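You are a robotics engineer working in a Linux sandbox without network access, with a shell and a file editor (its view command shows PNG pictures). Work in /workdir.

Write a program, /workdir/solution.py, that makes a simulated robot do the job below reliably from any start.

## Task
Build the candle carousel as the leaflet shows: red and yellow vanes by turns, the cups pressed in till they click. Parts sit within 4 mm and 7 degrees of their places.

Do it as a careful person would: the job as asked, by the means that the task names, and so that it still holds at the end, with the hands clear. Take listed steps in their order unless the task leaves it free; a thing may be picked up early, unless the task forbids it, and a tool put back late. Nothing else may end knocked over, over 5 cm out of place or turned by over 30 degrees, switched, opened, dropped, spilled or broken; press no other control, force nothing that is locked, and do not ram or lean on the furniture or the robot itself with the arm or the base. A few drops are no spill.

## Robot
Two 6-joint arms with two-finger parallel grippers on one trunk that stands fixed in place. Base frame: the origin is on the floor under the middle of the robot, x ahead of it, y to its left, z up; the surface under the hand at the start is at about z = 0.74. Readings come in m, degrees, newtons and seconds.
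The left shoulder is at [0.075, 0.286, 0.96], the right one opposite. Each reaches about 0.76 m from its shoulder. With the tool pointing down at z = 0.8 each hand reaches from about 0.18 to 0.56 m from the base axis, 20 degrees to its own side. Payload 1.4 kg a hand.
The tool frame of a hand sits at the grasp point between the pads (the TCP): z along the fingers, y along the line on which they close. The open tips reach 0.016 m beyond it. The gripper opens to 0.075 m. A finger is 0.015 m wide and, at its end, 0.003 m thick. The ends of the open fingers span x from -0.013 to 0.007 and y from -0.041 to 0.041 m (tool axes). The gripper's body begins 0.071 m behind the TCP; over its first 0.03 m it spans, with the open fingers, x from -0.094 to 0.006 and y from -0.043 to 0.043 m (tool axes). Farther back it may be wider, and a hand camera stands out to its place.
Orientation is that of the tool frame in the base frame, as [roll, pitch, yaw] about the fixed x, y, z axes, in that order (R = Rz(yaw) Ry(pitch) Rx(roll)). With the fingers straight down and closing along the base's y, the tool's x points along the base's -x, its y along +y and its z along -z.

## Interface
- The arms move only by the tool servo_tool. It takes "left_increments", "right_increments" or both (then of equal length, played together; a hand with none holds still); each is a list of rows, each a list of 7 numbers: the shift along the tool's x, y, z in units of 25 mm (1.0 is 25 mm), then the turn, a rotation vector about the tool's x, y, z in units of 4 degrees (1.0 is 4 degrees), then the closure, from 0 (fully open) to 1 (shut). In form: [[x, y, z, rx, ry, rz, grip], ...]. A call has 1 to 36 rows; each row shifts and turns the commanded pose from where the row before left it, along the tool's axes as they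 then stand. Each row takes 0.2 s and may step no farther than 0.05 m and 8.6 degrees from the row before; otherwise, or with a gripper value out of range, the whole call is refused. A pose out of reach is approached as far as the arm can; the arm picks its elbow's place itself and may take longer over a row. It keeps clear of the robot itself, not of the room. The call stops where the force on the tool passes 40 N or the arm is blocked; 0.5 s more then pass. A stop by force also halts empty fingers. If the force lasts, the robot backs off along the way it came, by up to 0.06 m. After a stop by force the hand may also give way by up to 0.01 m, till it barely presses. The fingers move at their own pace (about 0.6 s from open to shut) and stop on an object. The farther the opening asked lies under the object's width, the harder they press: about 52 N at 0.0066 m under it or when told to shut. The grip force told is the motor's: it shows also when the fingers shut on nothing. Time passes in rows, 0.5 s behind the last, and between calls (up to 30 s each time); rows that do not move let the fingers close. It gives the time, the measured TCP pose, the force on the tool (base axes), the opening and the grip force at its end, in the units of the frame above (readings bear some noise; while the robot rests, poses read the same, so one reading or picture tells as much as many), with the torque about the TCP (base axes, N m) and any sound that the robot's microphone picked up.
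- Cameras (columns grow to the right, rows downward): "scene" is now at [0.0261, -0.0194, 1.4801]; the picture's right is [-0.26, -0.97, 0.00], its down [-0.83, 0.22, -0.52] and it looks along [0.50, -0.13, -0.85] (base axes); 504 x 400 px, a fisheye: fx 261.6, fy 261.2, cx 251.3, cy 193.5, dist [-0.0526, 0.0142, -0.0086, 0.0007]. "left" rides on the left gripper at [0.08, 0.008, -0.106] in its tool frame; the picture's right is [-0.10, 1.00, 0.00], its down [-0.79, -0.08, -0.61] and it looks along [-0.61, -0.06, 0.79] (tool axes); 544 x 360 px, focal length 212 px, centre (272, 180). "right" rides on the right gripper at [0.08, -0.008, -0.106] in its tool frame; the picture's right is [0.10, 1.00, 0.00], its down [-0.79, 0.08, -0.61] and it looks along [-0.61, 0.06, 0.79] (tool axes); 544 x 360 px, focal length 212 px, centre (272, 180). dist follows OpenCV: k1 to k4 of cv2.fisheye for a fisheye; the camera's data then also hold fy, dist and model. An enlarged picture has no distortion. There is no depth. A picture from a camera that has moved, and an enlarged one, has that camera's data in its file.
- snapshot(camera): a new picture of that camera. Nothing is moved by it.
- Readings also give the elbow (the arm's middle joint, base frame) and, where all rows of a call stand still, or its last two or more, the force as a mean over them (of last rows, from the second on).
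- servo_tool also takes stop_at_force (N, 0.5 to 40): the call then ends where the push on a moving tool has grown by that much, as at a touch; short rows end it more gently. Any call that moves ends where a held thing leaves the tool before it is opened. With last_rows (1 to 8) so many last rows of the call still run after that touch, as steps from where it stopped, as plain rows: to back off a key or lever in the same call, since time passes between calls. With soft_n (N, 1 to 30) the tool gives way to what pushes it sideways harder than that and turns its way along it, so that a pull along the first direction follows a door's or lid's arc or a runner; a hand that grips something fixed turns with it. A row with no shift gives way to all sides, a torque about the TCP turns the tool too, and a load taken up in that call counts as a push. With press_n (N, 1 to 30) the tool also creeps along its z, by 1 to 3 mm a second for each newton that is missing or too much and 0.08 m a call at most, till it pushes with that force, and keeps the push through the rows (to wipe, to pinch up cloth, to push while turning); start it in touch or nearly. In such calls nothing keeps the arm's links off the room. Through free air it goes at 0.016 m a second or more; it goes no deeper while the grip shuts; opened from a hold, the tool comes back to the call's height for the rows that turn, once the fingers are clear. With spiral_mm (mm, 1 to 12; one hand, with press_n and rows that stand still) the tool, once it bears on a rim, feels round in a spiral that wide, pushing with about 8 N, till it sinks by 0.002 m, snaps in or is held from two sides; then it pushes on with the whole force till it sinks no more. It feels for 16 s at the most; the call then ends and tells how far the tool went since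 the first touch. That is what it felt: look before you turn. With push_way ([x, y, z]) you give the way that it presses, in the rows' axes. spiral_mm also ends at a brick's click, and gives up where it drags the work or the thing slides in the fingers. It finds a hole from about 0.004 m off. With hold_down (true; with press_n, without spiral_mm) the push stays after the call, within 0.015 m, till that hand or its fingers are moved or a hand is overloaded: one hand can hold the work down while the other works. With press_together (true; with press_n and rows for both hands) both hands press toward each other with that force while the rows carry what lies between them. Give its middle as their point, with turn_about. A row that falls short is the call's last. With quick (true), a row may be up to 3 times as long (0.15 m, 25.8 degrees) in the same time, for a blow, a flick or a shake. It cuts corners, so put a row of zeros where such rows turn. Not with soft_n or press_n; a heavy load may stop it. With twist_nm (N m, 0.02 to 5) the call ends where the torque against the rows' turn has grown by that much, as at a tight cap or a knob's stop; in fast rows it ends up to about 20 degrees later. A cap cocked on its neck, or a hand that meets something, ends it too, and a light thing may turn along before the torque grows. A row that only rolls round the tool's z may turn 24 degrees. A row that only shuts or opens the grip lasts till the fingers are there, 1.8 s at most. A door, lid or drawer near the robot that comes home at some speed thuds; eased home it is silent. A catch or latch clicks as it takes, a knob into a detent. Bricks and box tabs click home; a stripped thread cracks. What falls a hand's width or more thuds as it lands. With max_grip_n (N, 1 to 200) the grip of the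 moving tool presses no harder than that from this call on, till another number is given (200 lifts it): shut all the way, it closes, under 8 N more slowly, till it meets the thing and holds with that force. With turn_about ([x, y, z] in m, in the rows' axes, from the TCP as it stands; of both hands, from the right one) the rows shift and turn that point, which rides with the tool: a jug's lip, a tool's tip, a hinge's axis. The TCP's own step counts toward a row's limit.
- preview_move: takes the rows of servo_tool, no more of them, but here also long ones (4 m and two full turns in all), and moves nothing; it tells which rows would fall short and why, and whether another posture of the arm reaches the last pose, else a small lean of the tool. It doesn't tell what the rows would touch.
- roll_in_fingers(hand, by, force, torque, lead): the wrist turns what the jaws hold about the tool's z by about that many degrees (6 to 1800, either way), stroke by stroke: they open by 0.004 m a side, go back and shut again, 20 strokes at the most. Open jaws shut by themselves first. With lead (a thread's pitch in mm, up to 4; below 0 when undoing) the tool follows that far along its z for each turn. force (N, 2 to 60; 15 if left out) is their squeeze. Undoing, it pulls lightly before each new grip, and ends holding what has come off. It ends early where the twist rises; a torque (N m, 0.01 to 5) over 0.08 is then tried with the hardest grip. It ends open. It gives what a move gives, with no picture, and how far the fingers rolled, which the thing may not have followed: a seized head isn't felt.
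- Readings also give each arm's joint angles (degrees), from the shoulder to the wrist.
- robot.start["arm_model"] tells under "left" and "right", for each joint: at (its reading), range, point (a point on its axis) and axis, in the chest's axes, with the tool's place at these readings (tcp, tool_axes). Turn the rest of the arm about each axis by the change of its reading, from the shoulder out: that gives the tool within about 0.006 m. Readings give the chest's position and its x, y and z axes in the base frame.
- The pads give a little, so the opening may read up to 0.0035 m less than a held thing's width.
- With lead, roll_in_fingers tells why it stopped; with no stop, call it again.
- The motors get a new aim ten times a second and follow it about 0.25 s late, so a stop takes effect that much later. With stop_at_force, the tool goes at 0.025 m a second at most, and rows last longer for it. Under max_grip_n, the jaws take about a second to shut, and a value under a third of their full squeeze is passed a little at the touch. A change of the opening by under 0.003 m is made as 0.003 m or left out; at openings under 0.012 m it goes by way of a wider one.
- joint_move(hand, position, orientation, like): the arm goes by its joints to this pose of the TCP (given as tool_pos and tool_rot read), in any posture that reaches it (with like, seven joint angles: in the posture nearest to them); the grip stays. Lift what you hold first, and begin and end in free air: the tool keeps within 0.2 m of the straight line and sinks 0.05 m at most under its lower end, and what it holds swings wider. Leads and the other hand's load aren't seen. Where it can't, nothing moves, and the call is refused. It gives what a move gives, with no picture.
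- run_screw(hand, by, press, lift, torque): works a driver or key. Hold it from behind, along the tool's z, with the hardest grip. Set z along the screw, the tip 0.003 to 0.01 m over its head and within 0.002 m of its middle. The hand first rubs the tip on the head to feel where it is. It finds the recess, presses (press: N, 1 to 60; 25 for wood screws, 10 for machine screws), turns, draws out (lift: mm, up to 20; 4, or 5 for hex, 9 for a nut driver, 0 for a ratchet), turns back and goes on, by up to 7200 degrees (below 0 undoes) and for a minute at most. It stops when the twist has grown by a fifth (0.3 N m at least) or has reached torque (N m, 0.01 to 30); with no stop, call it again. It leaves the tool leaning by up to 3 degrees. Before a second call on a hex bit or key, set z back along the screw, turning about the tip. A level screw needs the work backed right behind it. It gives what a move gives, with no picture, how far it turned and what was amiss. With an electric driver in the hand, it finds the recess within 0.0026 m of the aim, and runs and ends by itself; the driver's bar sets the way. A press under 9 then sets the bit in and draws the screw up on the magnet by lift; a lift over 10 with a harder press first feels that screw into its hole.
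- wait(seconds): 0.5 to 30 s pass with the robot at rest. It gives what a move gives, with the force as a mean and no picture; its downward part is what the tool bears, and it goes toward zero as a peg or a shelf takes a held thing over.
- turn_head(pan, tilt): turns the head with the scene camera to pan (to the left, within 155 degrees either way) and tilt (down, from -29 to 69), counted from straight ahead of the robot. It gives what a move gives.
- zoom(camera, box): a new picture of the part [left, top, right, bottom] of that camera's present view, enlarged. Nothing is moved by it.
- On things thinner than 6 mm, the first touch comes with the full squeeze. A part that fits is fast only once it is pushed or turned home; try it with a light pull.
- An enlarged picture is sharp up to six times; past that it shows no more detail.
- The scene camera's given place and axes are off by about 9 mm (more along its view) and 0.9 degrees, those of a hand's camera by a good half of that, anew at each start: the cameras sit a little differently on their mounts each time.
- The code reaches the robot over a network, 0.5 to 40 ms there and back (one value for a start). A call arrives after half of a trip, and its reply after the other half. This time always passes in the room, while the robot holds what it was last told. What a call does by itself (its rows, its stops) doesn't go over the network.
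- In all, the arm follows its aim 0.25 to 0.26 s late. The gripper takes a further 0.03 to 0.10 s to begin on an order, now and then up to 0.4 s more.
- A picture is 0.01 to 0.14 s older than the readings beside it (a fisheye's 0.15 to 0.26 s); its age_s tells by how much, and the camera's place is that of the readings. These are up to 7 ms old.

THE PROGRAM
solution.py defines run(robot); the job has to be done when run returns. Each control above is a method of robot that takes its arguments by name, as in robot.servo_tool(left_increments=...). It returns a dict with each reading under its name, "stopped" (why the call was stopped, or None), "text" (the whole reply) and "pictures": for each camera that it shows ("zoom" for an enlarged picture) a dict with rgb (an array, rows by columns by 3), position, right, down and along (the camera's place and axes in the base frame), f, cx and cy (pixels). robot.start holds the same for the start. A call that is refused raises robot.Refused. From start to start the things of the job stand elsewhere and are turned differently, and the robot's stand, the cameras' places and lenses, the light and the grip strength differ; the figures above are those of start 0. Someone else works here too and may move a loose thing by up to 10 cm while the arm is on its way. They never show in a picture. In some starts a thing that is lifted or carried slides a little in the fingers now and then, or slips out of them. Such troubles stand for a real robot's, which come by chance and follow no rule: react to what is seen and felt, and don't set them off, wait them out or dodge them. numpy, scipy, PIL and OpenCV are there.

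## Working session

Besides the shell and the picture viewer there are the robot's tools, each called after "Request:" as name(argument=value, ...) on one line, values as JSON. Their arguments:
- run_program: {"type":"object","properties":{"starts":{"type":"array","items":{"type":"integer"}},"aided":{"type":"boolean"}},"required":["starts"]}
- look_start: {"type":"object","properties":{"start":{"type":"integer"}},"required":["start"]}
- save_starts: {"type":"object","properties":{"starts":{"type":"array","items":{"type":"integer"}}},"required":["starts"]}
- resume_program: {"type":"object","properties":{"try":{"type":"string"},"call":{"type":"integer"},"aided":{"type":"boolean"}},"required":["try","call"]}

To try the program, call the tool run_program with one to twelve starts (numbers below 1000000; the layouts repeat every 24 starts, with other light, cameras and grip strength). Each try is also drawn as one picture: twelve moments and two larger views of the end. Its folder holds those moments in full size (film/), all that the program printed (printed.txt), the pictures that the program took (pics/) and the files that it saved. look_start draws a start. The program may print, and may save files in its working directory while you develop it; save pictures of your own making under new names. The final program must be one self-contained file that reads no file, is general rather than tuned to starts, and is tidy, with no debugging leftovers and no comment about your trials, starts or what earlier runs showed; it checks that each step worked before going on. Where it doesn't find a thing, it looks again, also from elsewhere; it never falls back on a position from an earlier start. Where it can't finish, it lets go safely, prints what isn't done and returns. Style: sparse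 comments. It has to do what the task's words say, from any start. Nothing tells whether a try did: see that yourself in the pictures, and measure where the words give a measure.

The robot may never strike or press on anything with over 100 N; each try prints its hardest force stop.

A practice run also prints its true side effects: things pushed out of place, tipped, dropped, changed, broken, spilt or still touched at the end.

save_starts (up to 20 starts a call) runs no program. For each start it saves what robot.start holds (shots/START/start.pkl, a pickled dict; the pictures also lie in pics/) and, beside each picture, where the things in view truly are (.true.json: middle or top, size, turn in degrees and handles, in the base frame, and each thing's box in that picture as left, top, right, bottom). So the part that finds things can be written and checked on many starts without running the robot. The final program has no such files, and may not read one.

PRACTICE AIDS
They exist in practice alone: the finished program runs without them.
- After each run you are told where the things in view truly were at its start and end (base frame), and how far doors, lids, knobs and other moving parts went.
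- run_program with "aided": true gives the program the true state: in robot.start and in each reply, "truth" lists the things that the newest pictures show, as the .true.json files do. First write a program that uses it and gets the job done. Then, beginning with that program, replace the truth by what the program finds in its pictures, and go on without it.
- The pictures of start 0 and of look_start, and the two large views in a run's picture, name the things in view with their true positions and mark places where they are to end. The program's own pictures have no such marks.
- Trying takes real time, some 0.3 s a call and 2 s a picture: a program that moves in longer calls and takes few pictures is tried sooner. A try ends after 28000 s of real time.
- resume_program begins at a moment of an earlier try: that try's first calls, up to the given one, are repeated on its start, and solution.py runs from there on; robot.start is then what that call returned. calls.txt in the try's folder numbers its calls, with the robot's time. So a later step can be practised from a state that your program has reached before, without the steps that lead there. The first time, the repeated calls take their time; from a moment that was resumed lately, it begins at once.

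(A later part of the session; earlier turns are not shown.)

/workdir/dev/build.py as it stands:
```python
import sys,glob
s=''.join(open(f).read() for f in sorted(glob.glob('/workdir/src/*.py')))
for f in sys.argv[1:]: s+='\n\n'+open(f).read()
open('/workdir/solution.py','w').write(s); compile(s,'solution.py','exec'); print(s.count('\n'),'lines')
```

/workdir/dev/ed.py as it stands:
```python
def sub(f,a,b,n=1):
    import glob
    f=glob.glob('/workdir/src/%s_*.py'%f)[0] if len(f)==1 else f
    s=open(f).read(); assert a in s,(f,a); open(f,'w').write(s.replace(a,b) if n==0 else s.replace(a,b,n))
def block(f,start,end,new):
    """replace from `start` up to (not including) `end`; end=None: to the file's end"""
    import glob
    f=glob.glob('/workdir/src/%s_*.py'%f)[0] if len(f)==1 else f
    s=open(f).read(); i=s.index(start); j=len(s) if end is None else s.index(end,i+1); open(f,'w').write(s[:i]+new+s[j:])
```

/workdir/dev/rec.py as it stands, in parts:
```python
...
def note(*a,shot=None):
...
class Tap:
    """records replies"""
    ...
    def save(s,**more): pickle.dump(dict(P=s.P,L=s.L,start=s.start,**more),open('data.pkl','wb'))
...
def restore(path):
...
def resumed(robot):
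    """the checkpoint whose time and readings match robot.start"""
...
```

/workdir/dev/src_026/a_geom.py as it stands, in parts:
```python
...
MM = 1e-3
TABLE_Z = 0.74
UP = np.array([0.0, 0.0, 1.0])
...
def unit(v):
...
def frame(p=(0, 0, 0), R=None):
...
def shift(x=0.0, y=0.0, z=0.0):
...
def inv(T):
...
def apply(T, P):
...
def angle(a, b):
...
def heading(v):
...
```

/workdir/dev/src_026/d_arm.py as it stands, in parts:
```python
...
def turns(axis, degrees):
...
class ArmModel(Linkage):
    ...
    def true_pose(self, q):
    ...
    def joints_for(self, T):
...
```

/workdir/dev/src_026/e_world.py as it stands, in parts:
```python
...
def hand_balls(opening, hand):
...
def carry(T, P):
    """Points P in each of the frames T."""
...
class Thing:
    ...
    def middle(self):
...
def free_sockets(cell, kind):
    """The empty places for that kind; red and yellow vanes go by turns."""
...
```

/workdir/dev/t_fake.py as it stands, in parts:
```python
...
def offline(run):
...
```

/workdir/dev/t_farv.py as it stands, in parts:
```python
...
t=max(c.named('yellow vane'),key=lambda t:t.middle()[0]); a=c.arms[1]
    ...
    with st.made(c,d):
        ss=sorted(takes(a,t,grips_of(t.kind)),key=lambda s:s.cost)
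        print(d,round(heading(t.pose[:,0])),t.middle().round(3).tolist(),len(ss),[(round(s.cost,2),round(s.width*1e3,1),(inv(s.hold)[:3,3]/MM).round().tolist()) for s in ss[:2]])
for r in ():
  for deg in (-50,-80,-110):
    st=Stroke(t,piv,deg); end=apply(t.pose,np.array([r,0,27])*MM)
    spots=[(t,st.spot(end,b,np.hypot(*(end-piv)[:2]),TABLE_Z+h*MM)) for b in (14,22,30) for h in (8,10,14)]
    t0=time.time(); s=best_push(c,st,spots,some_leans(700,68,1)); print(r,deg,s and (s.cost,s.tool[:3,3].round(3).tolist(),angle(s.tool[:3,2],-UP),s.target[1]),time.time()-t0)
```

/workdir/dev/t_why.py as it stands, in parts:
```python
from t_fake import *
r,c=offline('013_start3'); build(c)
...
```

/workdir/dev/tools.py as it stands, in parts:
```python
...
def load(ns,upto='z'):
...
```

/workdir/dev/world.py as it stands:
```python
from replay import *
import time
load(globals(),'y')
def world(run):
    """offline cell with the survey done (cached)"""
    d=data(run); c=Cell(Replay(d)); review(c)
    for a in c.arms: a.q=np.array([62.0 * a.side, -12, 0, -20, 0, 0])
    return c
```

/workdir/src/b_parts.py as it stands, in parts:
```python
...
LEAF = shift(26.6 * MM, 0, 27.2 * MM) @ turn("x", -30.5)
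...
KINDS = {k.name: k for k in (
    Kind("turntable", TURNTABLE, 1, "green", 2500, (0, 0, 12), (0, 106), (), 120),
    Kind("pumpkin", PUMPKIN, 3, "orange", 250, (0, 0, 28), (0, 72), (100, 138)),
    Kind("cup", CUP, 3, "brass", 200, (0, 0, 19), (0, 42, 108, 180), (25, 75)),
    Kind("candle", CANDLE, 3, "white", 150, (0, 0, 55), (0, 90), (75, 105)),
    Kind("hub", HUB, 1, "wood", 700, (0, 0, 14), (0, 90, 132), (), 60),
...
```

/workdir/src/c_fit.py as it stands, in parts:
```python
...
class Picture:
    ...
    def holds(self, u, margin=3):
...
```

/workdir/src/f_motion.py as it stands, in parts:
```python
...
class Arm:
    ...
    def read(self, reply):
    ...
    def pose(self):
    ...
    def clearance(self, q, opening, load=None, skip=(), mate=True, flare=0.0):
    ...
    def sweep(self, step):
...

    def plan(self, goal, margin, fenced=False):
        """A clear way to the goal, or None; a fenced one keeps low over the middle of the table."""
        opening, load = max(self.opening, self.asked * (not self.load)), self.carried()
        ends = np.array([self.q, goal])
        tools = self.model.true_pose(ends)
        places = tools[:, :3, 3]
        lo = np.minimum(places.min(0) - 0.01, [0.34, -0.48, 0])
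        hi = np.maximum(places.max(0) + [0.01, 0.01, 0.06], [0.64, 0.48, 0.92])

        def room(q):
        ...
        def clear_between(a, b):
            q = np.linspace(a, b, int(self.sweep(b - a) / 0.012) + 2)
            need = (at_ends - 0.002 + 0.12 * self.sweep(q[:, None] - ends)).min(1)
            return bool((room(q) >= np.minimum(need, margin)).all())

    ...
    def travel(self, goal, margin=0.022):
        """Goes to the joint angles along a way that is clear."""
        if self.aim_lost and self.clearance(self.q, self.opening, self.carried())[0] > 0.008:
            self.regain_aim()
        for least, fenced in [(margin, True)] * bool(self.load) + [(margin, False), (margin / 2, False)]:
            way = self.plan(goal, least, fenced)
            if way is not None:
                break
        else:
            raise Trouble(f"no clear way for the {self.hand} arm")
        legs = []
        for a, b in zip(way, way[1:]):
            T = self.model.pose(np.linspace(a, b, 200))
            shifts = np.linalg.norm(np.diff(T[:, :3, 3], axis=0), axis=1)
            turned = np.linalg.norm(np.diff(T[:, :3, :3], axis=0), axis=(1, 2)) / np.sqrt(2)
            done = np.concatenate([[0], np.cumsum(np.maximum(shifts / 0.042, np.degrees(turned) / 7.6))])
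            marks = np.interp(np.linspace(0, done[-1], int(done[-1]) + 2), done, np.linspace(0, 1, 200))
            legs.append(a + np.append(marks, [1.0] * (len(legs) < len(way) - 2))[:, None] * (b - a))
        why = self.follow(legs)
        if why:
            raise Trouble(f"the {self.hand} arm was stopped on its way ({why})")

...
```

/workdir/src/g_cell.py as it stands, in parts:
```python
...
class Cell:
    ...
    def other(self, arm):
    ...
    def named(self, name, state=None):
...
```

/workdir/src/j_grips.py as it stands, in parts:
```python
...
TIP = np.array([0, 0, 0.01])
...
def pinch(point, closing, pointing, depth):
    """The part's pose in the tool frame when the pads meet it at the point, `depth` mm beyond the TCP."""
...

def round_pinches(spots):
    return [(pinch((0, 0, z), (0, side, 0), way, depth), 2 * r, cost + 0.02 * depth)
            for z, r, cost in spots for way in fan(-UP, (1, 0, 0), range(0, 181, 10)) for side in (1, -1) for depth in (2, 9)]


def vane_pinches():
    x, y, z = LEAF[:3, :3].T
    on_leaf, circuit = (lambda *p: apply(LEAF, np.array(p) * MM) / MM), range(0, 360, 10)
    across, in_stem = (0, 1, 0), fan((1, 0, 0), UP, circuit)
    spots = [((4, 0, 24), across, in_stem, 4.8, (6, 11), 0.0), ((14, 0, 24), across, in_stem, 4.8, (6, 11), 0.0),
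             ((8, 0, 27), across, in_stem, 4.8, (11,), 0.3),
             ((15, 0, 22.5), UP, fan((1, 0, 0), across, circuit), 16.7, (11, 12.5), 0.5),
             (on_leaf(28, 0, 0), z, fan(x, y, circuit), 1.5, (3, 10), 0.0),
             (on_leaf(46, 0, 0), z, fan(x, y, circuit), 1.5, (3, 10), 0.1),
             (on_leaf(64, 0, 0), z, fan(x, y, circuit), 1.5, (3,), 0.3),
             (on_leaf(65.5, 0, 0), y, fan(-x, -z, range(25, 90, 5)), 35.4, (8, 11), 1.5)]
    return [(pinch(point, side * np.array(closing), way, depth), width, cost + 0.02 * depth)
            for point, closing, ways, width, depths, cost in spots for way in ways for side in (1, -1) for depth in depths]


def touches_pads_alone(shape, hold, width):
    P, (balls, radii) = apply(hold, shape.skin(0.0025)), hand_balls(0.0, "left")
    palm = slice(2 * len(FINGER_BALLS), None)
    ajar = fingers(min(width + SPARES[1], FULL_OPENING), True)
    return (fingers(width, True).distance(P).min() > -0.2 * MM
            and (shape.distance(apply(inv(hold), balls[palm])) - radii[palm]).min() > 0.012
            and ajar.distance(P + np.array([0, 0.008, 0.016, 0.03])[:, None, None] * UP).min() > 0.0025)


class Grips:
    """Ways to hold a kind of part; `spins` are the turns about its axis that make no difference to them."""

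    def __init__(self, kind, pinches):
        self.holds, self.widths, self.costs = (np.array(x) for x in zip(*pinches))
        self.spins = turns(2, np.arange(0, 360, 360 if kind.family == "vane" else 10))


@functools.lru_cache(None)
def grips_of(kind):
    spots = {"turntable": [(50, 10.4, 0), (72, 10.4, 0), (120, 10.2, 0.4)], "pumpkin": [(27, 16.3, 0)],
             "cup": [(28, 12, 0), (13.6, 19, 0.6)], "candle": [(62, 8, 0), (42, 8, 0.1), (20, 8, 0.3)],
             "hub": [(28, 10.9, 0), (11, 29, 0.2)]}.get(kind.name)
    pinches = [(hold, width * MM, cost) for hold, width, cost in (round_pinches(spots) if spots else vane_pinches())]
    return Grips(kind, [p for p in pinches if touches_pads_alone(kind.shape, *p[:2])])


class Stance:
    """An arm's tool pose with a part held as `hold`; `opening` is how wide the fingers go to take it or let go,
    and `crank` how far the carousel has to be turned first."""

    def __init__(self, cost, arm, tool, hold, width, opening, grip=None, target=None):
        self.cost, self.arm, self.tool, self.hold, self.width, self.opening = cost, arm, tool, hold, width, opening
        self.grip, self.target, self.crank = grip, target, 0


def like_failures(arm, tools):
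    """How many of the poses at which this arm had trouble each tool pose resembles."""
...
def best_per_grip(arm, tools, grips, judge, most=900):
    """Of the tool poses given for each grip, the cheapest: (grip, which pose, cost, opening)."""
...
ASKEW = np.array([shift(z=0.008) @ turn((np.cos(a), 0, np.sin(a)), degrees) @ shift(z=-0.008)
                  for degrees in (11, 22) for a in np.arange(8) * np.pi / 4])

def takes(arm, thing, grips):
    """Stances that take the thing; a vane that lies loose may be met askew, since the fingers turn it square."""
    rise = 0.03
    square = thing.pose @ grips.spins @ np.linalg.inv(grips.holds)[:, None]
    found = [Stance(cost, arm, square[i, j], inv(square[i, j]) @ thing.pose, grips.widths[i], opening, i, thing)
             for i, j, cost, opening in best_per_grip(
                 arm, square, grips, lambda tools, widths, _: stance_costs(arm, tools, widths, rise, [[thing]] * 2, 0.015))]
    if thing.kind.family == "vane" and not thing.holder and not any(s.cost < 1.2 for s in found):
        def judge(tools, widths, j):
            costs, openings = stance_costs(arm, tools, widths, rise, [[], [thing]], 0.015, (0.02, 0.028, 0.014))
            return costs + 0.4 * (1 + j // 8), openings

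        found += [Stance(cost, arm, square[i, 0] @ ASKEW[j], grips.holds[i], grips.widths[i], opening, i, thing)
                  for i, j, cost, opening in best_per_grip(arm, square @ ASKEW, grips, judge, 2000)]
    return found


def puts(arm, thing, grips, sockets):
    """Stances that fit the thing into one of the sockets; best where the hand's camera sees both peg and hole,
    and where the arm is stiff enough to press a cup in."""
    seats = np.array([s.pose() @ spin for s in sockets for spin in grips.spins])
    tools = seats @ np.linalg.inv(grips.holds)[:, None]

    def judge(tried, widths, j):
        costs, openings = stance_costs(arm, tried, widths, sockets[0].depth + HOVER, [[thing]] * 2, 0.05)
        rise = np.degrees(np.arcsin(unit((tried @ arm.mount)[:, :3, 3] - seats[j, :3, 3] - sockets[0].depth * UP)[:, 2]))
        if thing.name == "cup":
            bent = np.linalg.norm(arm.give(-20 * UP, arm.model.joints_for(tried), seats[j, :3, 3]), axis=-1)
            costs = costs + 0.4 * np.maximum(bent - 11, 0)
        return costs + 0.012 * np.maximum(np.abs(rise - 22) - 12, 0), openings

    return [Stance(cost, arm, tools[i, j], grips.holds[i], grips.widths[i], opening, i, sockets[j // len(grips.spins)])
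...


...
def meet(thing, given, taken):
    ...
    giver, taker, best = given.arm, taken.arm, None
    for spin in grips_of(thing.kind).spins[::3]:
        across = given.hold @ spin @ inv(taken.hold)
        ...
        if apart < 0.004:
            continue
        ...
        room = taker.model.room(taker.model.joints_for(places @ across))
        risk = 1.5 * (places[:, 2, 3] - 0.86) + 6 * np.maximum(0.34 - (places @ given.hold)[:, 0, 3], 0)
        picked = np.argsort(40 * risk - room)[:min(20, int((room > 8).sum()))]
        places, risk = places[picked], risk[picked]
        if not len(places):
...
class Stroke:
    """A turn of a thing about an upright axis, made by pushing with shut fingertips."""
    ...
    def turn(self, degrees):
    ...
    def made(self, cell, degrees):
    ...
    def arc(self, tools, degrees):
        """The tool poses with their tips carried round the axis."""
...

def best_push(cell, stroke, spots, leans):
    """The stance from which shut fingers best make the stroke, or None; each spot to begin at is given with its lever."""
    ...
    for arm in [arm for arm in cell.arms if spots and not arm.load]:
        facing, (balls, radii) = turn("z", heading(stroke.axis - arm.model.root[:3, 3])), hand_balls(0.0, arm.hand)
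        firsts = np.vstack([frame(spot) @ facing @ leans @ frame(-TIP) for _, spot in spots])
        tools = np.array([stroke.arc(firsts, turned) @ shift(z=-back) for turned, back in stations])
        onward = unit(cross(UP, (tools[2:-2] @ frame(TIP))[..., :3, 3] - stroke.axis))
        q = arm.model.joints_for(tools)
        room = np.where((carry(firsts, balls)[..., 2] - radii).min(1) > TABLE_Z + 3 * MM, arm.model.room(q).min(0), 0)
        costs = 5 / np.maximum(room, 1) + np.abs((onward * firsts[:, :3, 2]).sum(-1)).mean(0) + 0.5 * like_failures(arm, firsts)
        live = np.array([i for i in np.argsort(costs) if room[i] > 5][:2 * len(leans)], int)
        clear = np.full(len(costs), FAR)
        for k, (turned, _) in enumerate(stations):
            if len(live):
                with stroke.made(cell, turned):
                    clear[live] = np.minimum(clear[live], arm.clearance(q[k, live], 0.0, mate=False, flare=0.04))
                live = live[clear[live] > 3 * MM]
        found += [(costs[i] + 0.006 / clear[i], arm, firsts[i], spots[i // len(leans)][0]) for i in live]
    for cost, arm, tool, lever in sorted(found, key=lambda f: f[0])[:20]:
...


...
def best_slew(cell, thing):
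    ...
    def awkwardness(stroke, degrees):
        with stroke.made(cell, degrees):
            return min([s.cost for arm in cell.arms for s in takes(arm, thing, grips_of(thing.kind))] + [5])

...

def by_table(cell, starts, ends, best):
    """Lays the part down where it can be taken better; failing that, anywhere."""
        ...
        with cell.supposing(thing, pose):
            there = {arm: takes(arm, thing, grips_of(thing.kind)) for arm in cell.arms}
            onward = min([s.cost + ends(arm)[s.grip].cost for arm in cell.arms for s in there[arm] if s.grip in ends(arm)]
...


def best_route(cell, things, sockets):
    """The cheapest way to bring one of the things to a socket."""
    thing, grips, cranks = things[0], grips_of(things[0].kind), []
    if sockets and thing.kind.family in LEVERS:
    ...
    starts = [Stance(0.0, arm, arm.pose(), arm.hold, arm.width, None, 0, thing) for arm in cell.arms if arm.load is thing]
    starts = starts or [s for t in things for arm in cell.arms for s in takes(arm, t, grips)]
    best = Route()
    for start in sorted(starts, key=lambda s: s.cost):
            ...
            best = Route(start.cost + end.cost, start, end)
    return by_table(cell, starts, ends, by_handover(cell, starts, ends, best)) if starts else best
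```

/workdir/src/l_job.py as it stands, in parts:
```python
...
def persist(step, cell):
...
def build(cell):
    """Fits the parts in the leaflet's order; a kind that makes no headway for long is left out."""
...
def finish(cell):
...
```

```bash
cd /workdir/dev; cat > e_tmp.py <<'E'
from ed import *
sub('j',''',
             (on_leaf(65.5, 0, 0), y, fan(-x, -z, range(25, 90, 5)), 35.4, (8, 11), 1.5)]''',''']
    if far:
        spots = [(on_leaf(along, 13, 0), z, fan(-y, x, range(-60, 61, 10)), 1.5, (10, 12), 0.8) for along in (26, 45.5)]''')
sub('j','def vane_pinches():','def vane_pinches(far):')
block('j','def round_pinches','def vane_pinches','''def round_pinches(spots, leans=range(0, 181, 10), rolls=(0, 180), depths=(2, 9)):
    return [(pinch((0, 0, z), closing, way, depth), 2 * r, cost + 0.02 * depth + 1.2 * abs(closing[2]))
            for z, r, cost in spots for way in fan(-UP, (1, 0, 0), leans)
            for closing in fan((0, 1, 0), cross(way, (0, 1, 0)), rolls) for depth in depths]


''')
block('j','@functools.lru_cache(None)\ndef grips_of','class Stance','''@functools.lru_cache(None)
def grips_of(kind, far=False):
    """With `far`, also the less sure grips that reach a little farther."""
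    spots = {"turntable": [(50, 10.4, 0), (72, 10.4, 0), (120, 10.2, 0.4)], "pumpkin": [(27, 16.3, 0)],
             "cup": [(28, 12, 0), (13.6, 19, 0.6)], "candle": [(62, 8, 0), (42, 8, 0.1), (20, 8, 0.3)],
             "hub": [(28, 10.9, 0), (11, 29, 0.2)]}.get(kind.name)
    pinches = round_pinches(spots) if spots else vane_pinches(False)
    if far:
        pinches += round_pinches(spots, range(5, 180, 10), depths=(11,)) if spots else vane_pinches(True)
    if far and kind.name == "pumpkin":
        pinches += round_pinches([(27.5, 16.3, 0)], range(55, 71, 5), (-45, -30, 30, 45, 135, 150, 210, 225), (6, 10))
    return Grips(kind, [(hold, width * MM, cost) for hold, width, cost in pinches if touches_pads_alone(kind.shape, hold, width * MM)])


''')
sub('j','def by_table(cell, starts, ends, best):','def by_table(cell, grips, starts, ends, best):')
sub('j','there = {arm: takes(arm, thing, grips_of(thing.kind)) for arm in cell.arms}','there = {arm: takes(arm, thing, grips) for arm in cell.arms}')
sub('j','return by_table(cell, starts, ends, by','return by_table(cell, grips, starts, ends, by')
sub('j','''    starts = starts or [s for t in things for arm in cell.arms for s in takes(arm, t, grips)]
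''','''    for far in (False, True):
        if not starts:
            grips = grips_of(thing.kind, far)
            starts = [s for t in things for arm in cell.arms for s in takes(arm, t, grips)]
''')
sub('j','takes(arm, thing, grips_of(thing.kind))] + [5])','takes(arm, thing, grips_of(thing.kind, True))] + [5])')
E
python3 e_tmp.py; sed -i 's/grips_of(t.kind)/grips_of(t.kind,True)/' t_farv.py; OMP_NUM_THREADS=1 python3 t_farv.py
cat > /tmp/t.py <<'E'
import sys; sys.path.insert(0,'/workdir/dev')
from world import *
c=restore('/workdir/runs/026_start12/ck0235.pkl'); c.strokes=0; a=c.arms[1]; t=c.named('pumpkin','loose')[0]
print(len(grips_of(t.kind).holds),len(grips_of(t.kind,True).holds)); p=t.pose
for dx in (-.02,-.01,0,.01,.02,.03):
    t.pose=shift(x=dx)@p; t0=time.time(); r=best_route(c,[t],free_sockets(c,t.kind)); s=r.start
    print(dx,s and (round(r.cost,2),round(s.cost,2),angle(s.tool[:3,2],-UP),angle(s.tool[:3,1],UP),(s.hold@[0,0,.027,1]).round(3).tolist(),bool(r.meeting),bool(r.stop)),time.time()-t0)
E
OMP_NUM_THREADS=1 python3 /tmp/t.py
```

```text
[[0.851, -0.318, 0.748], [0.777, -0.359, 0.747], [0.756, -0.375, 0.743]] [1.8 7.9 2.8] [0.06, -0.3, 0.96]
[19.4 13.7 17.4  8.6 14.5  4.9  9.9  2.8  3.6  3.2]
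0 -142 [0.806, -0.343, 0.748] 0 []
-15 -157 [0.801, -0.33, 0.748] 0 []
-30 -172 [0.799, -0.317, 0.748] 0 []
-45 173 [0.801, -0.303, 0.748] 0 []
-60 158 [0.807, -0.291, 0.748] 0 []
-75 143 [0.815, -0.28, 0.748] 0 []
-90 128 [0.826, -0.272, 0.748] 0 []
-105 113 [0.839, -0.268, 0.748] 0 []
-120 98 [0.852, -0.266, 0.748] 0 []
-135 83 [0.865, -0.268, 0.748] 0 []
76 142
-0.02 (np.float64(3.67), np.float64(2.45), 50.12803759072923, 89.94735618167017, [0.0, 0.0, 0.009, 1.0], False, False) 3.445549249649048
-0.01 (np.float64(4.65), np.float64(1.27), 55.11696441876901, 114.14457377830095, [0.0, 0.0, 0.01, 1.0], False, True) 29.500789642333984
0 (np.float64(4.74), np.float64(1.3), 60.128031280306, 115.64375396818961, [0.0, 0.0, 0.01, 1.0], False, True) 29.287340879440308
0.01 (np.float64(4.83), np.float64(1.4), 60.128031280306, 115.64375396818961, [0.0, 0.0, 0.01, 1.0], False, True) 27.23178267478943
0.02 (np.float64(5.67), np.float64(2.23), 60.11695855129805, 115.6200950598491, [0.0, 0.0, 0.01, 1.0], False, True) 27.001633882522583
0.03 None 0.3865525722503662
```

```bash
cd /workdir/dev; cat > /tmp/t.py <<'E'
import sys; sys.path.insert(0,'/workdir/dev')
from world import *
c=restore('/workdir/runs/026_start19/ck0070.pkl'); c.strokes=0
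t=max(c.named('yellow vane'),key=lambda t:t.middle()[0]); a=c.arms[1]
g=grips_of(t.kind,True); n=len(grips_of(t.kind).holds); print(n,len(g.holds))
piv=apply(t.pose,np.array([3,0,8])*MM)
for d in range(-30,-125,-15):
    st=Stroke(t,piv,d)
    with st.made(c,d):
        T=(t.pose@np.linalg.inv(g.holds))[:,None]@ASKEW; q=a.model.joints_for(T); room=a.model.room(q); i,j=np.nonzero(room>3)
        lean=np.degrees(np.arccos(-T[...,2,2])); 
        if not len(i): print(d,'none'); continue
        cl=a.clearance(q[i,j],.0155,mate=False); k=np.argsort(-cl)[:3]
        print(d,len(i),[(int(i[x]),int(j[x]),round(cl[x]*1e3,1),round(lean[i[x],j[x]]),round(room[i[x],j[x]]),(T[i[x],j[x],:3,3]*1e3).round().tolist()) for x in k])
        T0=(t.pose@np.linalg.inv(g.holds))[n:]; print('    square leans',np.degrees(np.arccos(-T0[:,2,2])).round().min(),np.degrees(np.arccos(-T0[:,2,2])).round().max(), apply(t.pose@LEAF,np.array([[26,13,0],[45.5,13,0]])*MM).round(3).tolist())
E
OMP_NUM_THREADS=1 python3 /tmp/t.py
```

```text
464 560
-30 327 [(518, 11, np.float64(-10.6), 75, 7, [774.0, -334.0, 754.0]), (519, 11, np.float64(-10.6), 75, 9, [772.0, -335.0, 754.0]), (255, 8, np.float64(-10.7), 76, 6, [787.0, -314.0, 754.0])]
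    square leans 75.0 93.0 [[0.8, -0.325, 0.756], [0.781, -0.327, 0.752]]
-45 413 [(512, 8, np.float64(-3.1), 72, 18, [771.0, -311.0, 755.0]), (513, 8, np.float64(-3.9), 72, 19, [770.0, -312.0, 755.0]), (367, 8, np.float64(-5.1), 72, 10, [779.0, -296.0, 752.0])]
    square leans 75.0 93.0 [[0.8, -0.311, 0.756], [0.781, -0.309, 0.752]]
-60 483 [(478, 11, np.float64(-3.2), 70, 11, [795.0, -303.0, 759.0]), (479, 11, np.float64(-3.8), 70, 13, [794.0, -305.0, 759.0]), (263, 8, np.float64(-5.1), 72, 17, [797.0, -286.0, 755.0])]
    square leans 75.0 93.0 [[0.803, -0.298, 0.756], [0.785, -0.291, 0.752]]
-75 441 [(469, 8, np.float64(0.5), 69, 18, [798.0, -286.0, 758.0]), (534, 11, np.float64(-0.6), 65, 9, [787.0, -281.0, 756.0]), (465, 8, np.float64(-0.6), 72, 22, [799.0, -284.0, 758.0])]
    square leans 75.0 93.0 [[0.81, -0.286, 0.756], [0.795, -0.275, 0.752]]
-90 217 [(469, 8, np.float64(0.6), 69, 6, [808.0, -273.0, 758.0]), (534, 11, np.float64(-0.4), 65, 16, [799.0, -265.0, 756.0]), (535, 12, np.float64(-0.8), 59, 11, [798.0, -266.0, 757.0])]
    square leans 75.0 93.0 [[0.819, -0.277, 0.756], [0.808, -0.261, 0.752]]
-105 4 [(525, 0, np.float64(-7.7), 74, 4, [812.0, -250.0, 755.0]), (525, 1, np.float64(-16.6), 77, 4, [812.0, -250.0, 754.0]), (525, 7, np.float64(-18.5), 78, 4, [812.0, -250.0, 754.0])]
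    square leans 75.0 93.0 [[0.831, -0.27, 0.756], [0.824, -0.252, 0.752]]
-120 none
```

```bash
cd /workdir/dev; cat > e_tmp.py <<'E'
from ed import *
block('j','''        found += [Stance(cost, arm, square[i, 0] @ ASKEW[j]''','    return found','''        askew = np.hstack([square @ ASKEW, shift(z=0.004) @ square @ ASKEW])
        found += [Stance(cost, arm, askew[i, j], grips.holds[i], grips.widths[i], opening, i, thing)
                  for i, j, cost, opening in best_per_grip(arm, askew, grips, judge, 3000)]
''')
block('j','''        facing, (balls, radii) = turn("z", heading(stroke.axis''','''        live = np.array([i for i in np.argsort(costs)''','''        facing, (balls, radii) = turn("z", heading(stroke.axis - arm.model.root[:3, 3])), hand_balls(0.0, arm.hand)
        firsts = np.vstack([frame(spot) @ facing @ leans @ frame(-TIP) for _, spot in spots])
        able = np.nonzero(arm.model.room(arm.model.joints_for(firsts)) > 4)[0]
        able = able[(carry(firsts[able], balls)[..., 2] - radii).min(1) > TABLE_Z + 3 * MM]
        able = able[::len(able) // 3000 + 1]
        firsts, levers = firsts[able], [spots[i // len(leans)][0] for i in able]
        tools = np.array([stroke.arc(firsts, turned) @ shift(z=-back) for turned, back in stations])
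        onward = unit(cross(UP, (tools[2:-2] @ frame(TIP))[..., :3, 3] - stroke.axis))
        q = arm.model.joints_for(tools)
        room = arm.model.room(q).min(0)
        costs = 5 / np.maximum(room, 1) + np.abs((onward * firsts[:, :3, 2]).sum(-1)).mean(0) + 0.5 * like_failures(arm, firsts)
''')
sub('j','if room[i] > 5][:2 * len(leans)], int)','if room[i] > 4][:min(2 * len(leans), 1400)], int)')
sub('j','arm, firsts[i], spots[i // len(leans)][0]) for i in live]','arm, firsts[i], levers[i]) for i in live]')
E
python3 e_tmp.py; sed -i 's/^for r in ():/for r in (85,92,98):/; s/some_leans(700/some_leans(5000/; s/for b in (14,22,30) for h in (8,10,14)/for b in (14,18,22,30) for h in (10,14)/' t_farv.py; OMP_NUM_THREADS=1 python3 t_farv.py
```

```text
[[0.851, -0.318, 0.748], [0.777, -0.359, 0.747], [0.756, -0.375, 0.743]] [1.8 7.9 2.8] [0.06, -0.3, 0.96]
[19.4 13.7 17.4  8.6 14.5  4.9  9.9  2.8  3.6  3.2]
0 -142 [0.806, -0.343, 0.748] 0 []
-15 -157 [0.801, -0.33, 0.748] 0 []
-30 -172 [0.799, -0.317, 0.748] 0 []
-45 173 [0.801, -0.303, 0.748] 0 []
-60 158 [0.807, -0.291, 0.748] 0 []
-75 143 [0.815, -0.28, 0.748] 0 []
-90 128 [0.826, -0.272, 0.748] 2 [(np.float64(5.03), np.float64(1.5), [78.0, 20.0, 15.0]), (np.float64(5.53), np.float64(1.5), [77.0, 19.0, 16.0])]
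-105 113 [0.839, -0.268, 0.748] 0 []
-120 98 [0.852, -0.266, 0.748] 0 []
-135 83 [0.865, -0.268, 0.748] 0 []
85 -50 None 0.617159366607666
85 -80 None 0.21060657501220703
85 -110 None 0.15495872497558594
92 -50 None 0.25730466842651367
92 -80 None 0.3144052028656006
92 -110 None 0.2463512420654297
98 -50 None 0.3910081386566162
98 -80 None 0.31157803535461426
98 -110 None 0.15164661407470703
```

```bash
cd /workdir/dev; cat > e_tmp.py <<'E'
from ed import *
old=open('/workdir/dev/src_026/j_grips.py').read()
def part(a,b): i=old.index(a); return old[i:old.index(b,i+1)]
block('j','def vane_pinches','def touches_pads_alone',part('def vane_pinches','def touches_pads_alone'))
block('j','def takes(','def puts(',part('def takes(','def puts('))
block('j','def best_push(','@functools.lru_cache(None)\ndef some_leans',part('def best_push(','@functools.lru_cache(None)\ndef some_leans'))
sub('j','''    pinches = round_pinches(spots) if spots else vane_pinches(False)
    if far:
        pinches += round_pinches(spots, range(5, 180, 10), depths=(11,)) if spots else vane_pinches(True)
''','''    pinches = round_pinches(spots) if spots else vane_pinches()
    if far and spots:
        pinches += round_pinches(spots, range(5, 180, 10), depths=(11,))
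''')
sub('j','takes(arm, thing, grips_of(thing.kind, True))] + [5])','takes(arm, thing, grips_of(thing.kind, False))] + [5])')
sub('j','def grips_of(kind, far=False):','def grips_of(kind, far):')
sub('j','for spin in grips_of(thing.kind).spins[::3]:','for spin in spins_of(thing.kind)[::3]:')
sub('j','''        self.spins = turns(2, np.arange(0, 360, 360 if kind.family == "vane" else 10))
''','''        self.spins = spins_of(kind)
''')
sub('j','''class Grips:
    """Ways to hold a kind of part; `spins` are the turns about its axis that make no difference to them."""
''','''def spins_of(kind):
    """The turns about a part's axis that make no difference to a grip."""
    return turns(2, np.arange(0, 360, 360 if kind.family == "vane" else 10))


class Grips:''')
sub('j','thing, grips, cranks = things[0], grips_of(things[0].kind), []','thing, grips, cranks = things[0], grips_of(things[0].kind, False), []')
E
python3 e_tmp.py; diff <(cat src_026/j_grips.py) ../src/j_grips.py | head -120; cat fake.py | head -40; (OMP_NUM_THREADS=1 timeout 550 python3 t_fake.py 013_start3 2>&1 | cut -c1-150 | tail -12)
```

```text
27,29c27,30
< def round_pinches(spots):
<     return [(pinch((0, 0, z), (0, side, 0), way, depth), 2 * r, cost + 0.02 * depth)
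<             for z, r, cost in spots for way in fan(-UP, (1, 0, 0), range(0, 181, 10)) for side in (1, -1) for depth in (2, 9)]
---
> def round_pinches(spots, leans=range(0, 181, 10), rolls=(0, 180), depths=(2, 9)):
>     return [(pinch((0, 0, z), closing, way, depth), 2 * r, cost + 0.02 * depth + 1.2 * abs(closing[2]))
>             for z, r, cost in spots for way in fan(-UP, (1, 0, 0), leans)
>             for closing in fan((0, 1, 0), cross(way, (0, 1, 0)), rolls) for depth in depths]
55,56c56,59
< class Grips:
<     """Ways to hold a kind of part; `spins` are the turns about its axis that make no difference to them."""
---
> def spins_of(kind):
>     """The turns about a part's axis that make no difference to a grip."""
>     return turns(2, np.arange(0, 360, 360 if kind.family == "vane" else 10))
> 
57a61
> class Grips:
60c64
<         self.spins = turns(2, np.arange(0, 360, 360 if kind.family == "vane" else 10))
---
>         self.spins = spins_of(kind)
64c68,69
< def grips_of(kind):
---
> def grips_of(kind, far):
>     """With `far`, also the less sure grips that reach a little farther."""
68,69c73,78
<     pinches = [(hold, width * MM, cost) for hold, width, cost in (round_pinches(spots) if spots else vane_pinches())]
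<     return Grips(kind, [p for p in pinches if touches_pads_alone(kind.shape, *p[:2])])
---
>     pinches = round_pinches(spots) if spots else vane_pinches()
>     if far and spots:
>         pinches += round_pinches(spots, range(5, 180, 10), depths=(11,))
>     if far and kind.name == "pumpkin":
>         pinches += round_pinches([(27.5, 16.3, 0)], range(55, 71, 5), (-45, -30, 30, 45, 135, 150, 210, 225), (6, 10))
>     return Grips(kind, [(hold, width * MM, cost) for hold, width, cost in pinches if touches_pads_alone(kind.shape, hold, width * MM)])
188c197
<     for spin in grips_of(thing.kind).spins[::3]:
---
>     for spin in spins_of(thing.kind)[::3]:
280,281c289,290
< def best_crank(cell, degrees):
<     """A stance that turns the carousel by that much, by a vane or a pumpkin; or None."""
---
> def best_crank(cell, family, degrees):
>     """A stance that turns the places for that family of parts by so much, by a vane or a pumpkin; or None."""
284c293
<                                     for lever in cell.named("vane", "set") or cell.named("pumpkin", "set")
---
>                                     for lever in cell.named(family, "set") or cell.named("pumpkin", "set")
292c301
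<             return min([s.cost for arm in cell.arms for s in takes(arm, thing, grips_of(thing.kind))] + [5])
---
>             return min([s.cost for arm in cell.arms for s in takes(arm, thing, grips_of(thing.kind, False))] + [5])
318c327
<                 stance.cost, stance.crank = stance.cost + CRANK_COST + abs(degrees) / 500, degrees
---
>                 stance.cost, stance.crank = stance.cost + CRANK_COST * max(cell.strokes - 1, 1) + abs(degrees) / 500, degrees
379c388
< def by_table(cell, starts, ends, best):
---
> def by_table(cell, grips, starts, ends, best):
386c395
<             there = {arm: takes(arm, thing, grips_of(thing.kind)) for arm in cell.arms}
---
>             there = {arm: takes(arm, thing, grips) for arm in cell.arms}
400c409
<     thing, grips, cranks = things[0], grips_of(things[0].kind), []
---
>     thing, grips, cranks = things[0], grips_of(things[0].kind, False), []
402c411
<         senses = [sense for sense in (1, -1) if best_crank(cell, 30 * sense)]
---
>         senses = [sense for sense in (1, -1) if best_crank(cell, thing.kind.family, 30 * sense)]
411c420,423
<     starts = starts or [s for t in things for arm in cell.arms for s in takes(arm, t, grips)]
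---
>     for far in (False, True):
>         if not starts:
>             grips = grips_of(thing.kind, far)
>             starts = [s for t in things for arm in cell.arms for s in takes(arm, t, grips)]
417c429
<     return by_table(cell, starts, ends, by_handover(cell, starts, ends, best)) if starts else best
---
>     return by_table(cell, grips, starts, ends, by_handover(cell, starts, ends, best)) if starts else best
from world import *
class Fake(Replay):
    """kinematic stand-in with a dead band; pictures only from the recorded survey"""
    class Refused(Exception): pass
    def __init__(s,d):
        Replay.__init__(s,d); s.state={k:v for k,v in s.start.items() if k not in('pictures','truth')}; s.state.update(stopped=None,text='')
        s.m={h:Linkage(s.start['arm_model'][h],frame(s.start['chest position'],np.array(s.start['chest axes']).T)) for h in HANDS}
        s.aim={h:tool_reading(s.start,h) for h in HANDS}; s.q={h:s.m[h].angles(s.aim[h]) for h in HANDS}; s.width={h:0 for h in HANDS}; s.calls=0; s.log=[]
    def reply(s,dt):
        s.state=dict(s.state); s.state['time_s']+=dt; s.calls+=1
        for h in HANDS:
            T=s.m[h].pose(s.q[h]); s.state[h+'_tool_pos']=T[:3,3].round(4).tolist(); s.state[h+'_tool_rot']=Rotation.from_matrix(T[:3,:3]).as_euler('xyz',degrees=True).round(1).tolist()
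        return s.state
    def servo_tool(s,**k):
        for h in HANDS:
            for r in k.get(h+'_increments',[]):
                assert np.linalg.norm(r[:3])<=2 and np.linalg.norm(r[3:6])*4<=8.6 and 0<=r[6]<=1,r
                s.aim[h]=s.aim[h]@frame(np.array(r[:3])*.025,exp_rot(np.radians(np.array(r[3:6])*4))); qc=s.m[h].angles(s.aim[h]); assert np.isfinite(qc).all()
                qc[5]=s.q[h][5]+wrap(qc[5]-s.q[h][5]); b=np.array([.2,.7,.5,.4,.4,.2]); s.q[h]=np.clip(s.q[h],qc-b,qc+b); n=len(k[h+'_increments']); s.state[h+'_opening']=max(s.width[h],.075*(1-r[6]))
        return s.reply(.2*n+.5)
    def wait(s,seconds): return s.reply(seconds)
    def turn_head(s,**k): return s.reply(1)
    def joint_move(s,hand,position,orientation,like): s.aim[hand]=tool_reading(s.state,hand); return s.reply(1)
  TROUBLE no clear way for the right arm
no clear way for the right arm
  TROUBLE no clear way for the right arm
  LAY red vane [0.38 -0.07 0.77] 42.09
  ROUTE yellow vane 1.36 loose right 0.61 [53.6 -2.4 28.6]  right 0.76 60 lean 61.04 61.52
  CRANK 60 60 15 right 1.17 [0.52 0.00 0.97] 53.37
  ROUTE yellow vane 0.89 loose right 0.61 [53.6 -2.4 28.6]  right 0.29 0 lean 61.04 61.51
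  ROUTE yellow vane 2.38 loose right 0.90 [-4.4 0.0 31.1] meet left 0.34 0 lean 51.89 63.93
  ROUTE yellow vane 3.08 loose left 1.35 [8.5 -0.0 33.5]  left 1.73 -100 lean 28.89 30.00
  CRANK -100 -80 -13 right 0.79 [0.43 0.00 0.97] 26.57
  ROUTE yellow vane 2.63 loose left 1.35 [8.5 -0.0 33.5]  left 1.28 0 lean 28.89 30.00
013_start3 {'turntable': 1, 'pumpkin': 3, 'cup': 3, 'candle': 3, 'hub': 1, 'red vane': 1, 'yellow vane': 3} 509 calls 995.2000000000002 s; cpu 118.959
```

```bash
cd /workdir/dev; (OMP_NUM_THREADS=1 timeout 550 python3 t_fake.py 013_start3 v > /tmp/f.txt 2>&1; grep -n "TROUBLE" /tmp/f.txt | head -3; n=$(grep -n "TROUBLE" /tmp/f.txt | head -1 | cut -d: -f1); sed -n "$((n-16)),$((n+8))p" /tmp/f.txt | cut -c1-150)
```

```text
205:  TROUBLE no clear way for the right arm
208:  TROUBLE no clear way for the right arm
211:  TROUBLE no clear way for the right arm
  misfit 0.20 21.30 0.30
  over True 0.05 16.89 0.41
  enter 0.09 12.88 0.51 F [0.90 -0.50 0.30]
  enter 0.15 9.86 0.61 F [0.90 -0.50 0.30]
  down 0.13 0.66 0.71 F [0.90 -0.50 0.30]
  bear 3 0.13 0.66 0.71 F [0.90 -0.50 0.30]
  misfit 0.13 0.66 0.71
  ROUTE red vane 2.99 loose left 1.08 [2.1 0.0 34.8] meet right 0.68 0 lean 9.27 84.94
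  at grasp [-0.5 1.1 -0.4 -0.1 0.5 0.0]
  closed red vane 4.80 4.80 0.00
  drawn 8.60 1.50 [-0.20 0.60 0.50]
  drawn 17.19 1.50 [-0.20 0.60 0.50]
  drawn 25.78 1.50 [-0.20 0.60 0.50]
  bears [-0.20 0.60 0.50]
  ROUTE red vane 1.90 held left 0.00 [2.1 0.0 34.8] meet right 0.68 0 lean 9.46 84.94
no clear way for the right arm
  TROUBLE no clear way for the right arm
  ROUTE red vane 1.90 held left 0.00 [2.1 0.0 34.8] meet right 0.68 0 lean 29.95 84.94
no clear way for the right arm
  TROUBLE no clear way for the right arm
  ROUTE red vane 1.90 held left 0.00 [2.1 0.0 34.8] meet right 0.68 0 lean 29.95 84.94
no clear way for the right arm
  TROUBLE no clear way for the right arm
  ROUTE red vane 1.90 held left 0.00 [2.1 0.0 34.8] meet right 0.68 0 lean 30.02 84.94
no clear way for the right arm
```

```bash
cd /workdir/dev; cat > t_dbg.py <<'E'
from t_fake import *
import t_fake
r,c=offline('013_start3'); W.note=lambda *a,**k:None
real=W.Arm.travel
def travel(s,goal,margin=.022):
    try: real(s,goal,margin)
    except Trouble as e:
        c.robot=None; _P(open('/tmp/noway.pkl','wb')).dump((c,s,goal)); print('saved',e); sys.exit()
W.Arm.travel=travel
build(c)
E
sed -i 's/^from t_fake import \*/from t_fake import *\nimport world; _P=world._P/' t_dbg.py; OMP_NUM_THREADS=1 timeout 550 python3 t_dbg.py 2>&1 | tail -3
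cat > /tmp/t.py <<'E'
import sys; sys.path.insert(0,'/workdir/dev')
from world import *
import world as W
c,a,goal=W._U(open('/tmp/noway.pkl','rb')).load(); o=c.other(a)
print(a.q,goal,a.model.room(goal),o.q,a.opening,a.asked); print(a.model.true_pose(goal)[:3,3].round(3).tolist(),o.pose()[:3,3].round(3).tolist())
q=np.linspace(a.q,goal,20); print((a.clearance(q,a.asked)*1e3).round(),(a.clearance(q,a.asked,mate=False)*1e3).round())
T=a.model.true_pose(goal)
for d in (.01,.03,.05,.07):
    x=a.model.joints_for(T@shift(z=-d)); print(d,a.model.room(x),a.clearance(x,a.asked)*1e3 if np.isfinite(x).all() else None)
print([a.plan(goal,.022) is not None for _ in range(5)],[a.plan(goal,.011) is not None for _ in range(5)])
E
OMP_NUM_THREADS=1 python3 /tmp/t.py
```

```text
saved no clear way for the right arm
[-62.0 -12.0   0.2 -20.1   0.1  -0.0] [ 29.9  -1.1  43.7 -92.9  49.6  90.9] 27.1036500045646 [-28.6  13.8  10.7 -38.4 -26.3 -52.8] 0.017500000000000005 0.0175
[0.359, -0.014, 0.964] [0.357, 0.09, 0.93]
[40.0 40.0 40.0 40.0 40.0 40.0 40.0 40.0 40.0 40.0 40.0 40.0 40.0 40.0 40.0 40.0 40.0 40.0 16.0  8.0] [40.0 40.0 40.0 40.0 40.0 40.0 40.0 40.0 40.0 40.0 40.0 40.0 40.0 40.0 40.0 40.0 40.0 40.0 16.0  8.0]
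0.01 25.56391896351832 [8.3]
0.03 22.07128248335131 [16.5]
0.05 17.922194159565862 [34.2]
0.07 12.97058375091062 [40.0]
[False, False, False, False, False] [False, False, False, False, False]
```

```bash
cd /workdir/dev; cat > e_tmp.py <<'E'
from ed import *
sub('f','''    def plan(self, goal, margin, fenced=False):
        """A clear way to the goal, or None; a fenced one keeps low over the middle of the table."""''','''    def plan(self, goal, margin, fenced=False, grace=0.0):
        """A clear way to the goal, or None; a fenced one keeps low over the middle of the table.
        Within `grace` of its ends it need be no clearer than they are."""''')
sub('f','0.12 * self.sweep(q[:, None] - ends)).min(1)','0.12 * np.maximum(self.sweep(q[:, None] - ends) - grace, 0)).min(1)')
sub('f','''        for least, fenced in [(margin, True)] * bool(self.load) + [(margin, False), (margin / 2, False)]:
            way = self.plan(goal, least, fenced)''','''        for terms in [(margin, True)] * bool(self.load) + [(margin, False), (margin, False, 0.06), (margin / 2, False, 0.06)]:
            way = self.plan(goal, *terms)''')
sub('j','''(places @ given.hold)[:, 0, 3], 0)
''','''(places @ given.hold)[:, 0, 3], 0)
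        risk = risk + like_failures(giver, places)
''')
E
python3 e_tmp.py; (OMP_NUM_THREADS=1 timeout 560 python3 t_fake.py 013_start3 013_start8 2>&1 | grep -v "ROUTE\|CRANK" | cut -c1-150 | tail) & (OMP_NUM_THREADS=1 timeout 560 python3 t_fake.py 013_start2 014_start1 2>&1 | grep -v "ROUTE\|CRANK" | cut -c1-150 | tail); wait
```

```text
013_start3 {'turntable': 1, 'pumpkin': 3, 'cup': 3, 'candle': 3, 'hub': 1, 'red vane': 3, 'yellow vane': 3} 546 calls 1035.5000000000007 s; cpu 70.271
  SLEW [0.70 -0.15 0.75] 103.38 right 1.80 -110.00 -24.00 2.36
013_start8 {'turntable': 1, 'pumpkin': 3, 'cup': 3, 'candle': 3, 'hub': 1, 'red vane': 3, 'yellow vane': 3} 544 calls 1048.6999999999998 s; cpu 115.78
013_start2 {'turntable': 1, 'pumpkin': 3, 'cup': 3, 'candle': 3, 'hub': 1, 'red vane': 3, 'yellow vane': 3} 517 calls 1008.4 s; cpu 132.50714659690857
014_start1 {'turntable': 1, 'pumpkin': 3, 'cup': 3, 'candle': 3, 'hub': 1, 'red vane': 3, 'yellow vane': 3} 547 calls 1098.5999999999995 s; cpu 119.98
```

```bash
cd /workdir; cat > dev/x_main.py <<'E'
SKIP=()
def run(robot):
    global SKIP
    robot=Tap(robot); c=resumed(robot); t0=time.process_time()
    SKIP=open('/workdir/dev/skip.txt').read().split()
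    try:
        try:
            if not c:
                c=Cell(robot); persist(get_ready,c)
            build(c)
        except Trouble as e: print('GAVE UP',e); note('TROUBLE final',e)
        finish(c)
        print({k:len(c.named(k,'set')) for k in KINDS},'cpu %d'%(time.process_time()-t0))
    finally: robot.save()
E
python3 dev/build.py dev/rec.py dev/x_main.py; rm -rf dev/src_028; cp -r src dev/src_028; df -h /workdir | tail -1
```

```text
2951 lines
/dev/vda        252G  8.2G   73G  11% /
```

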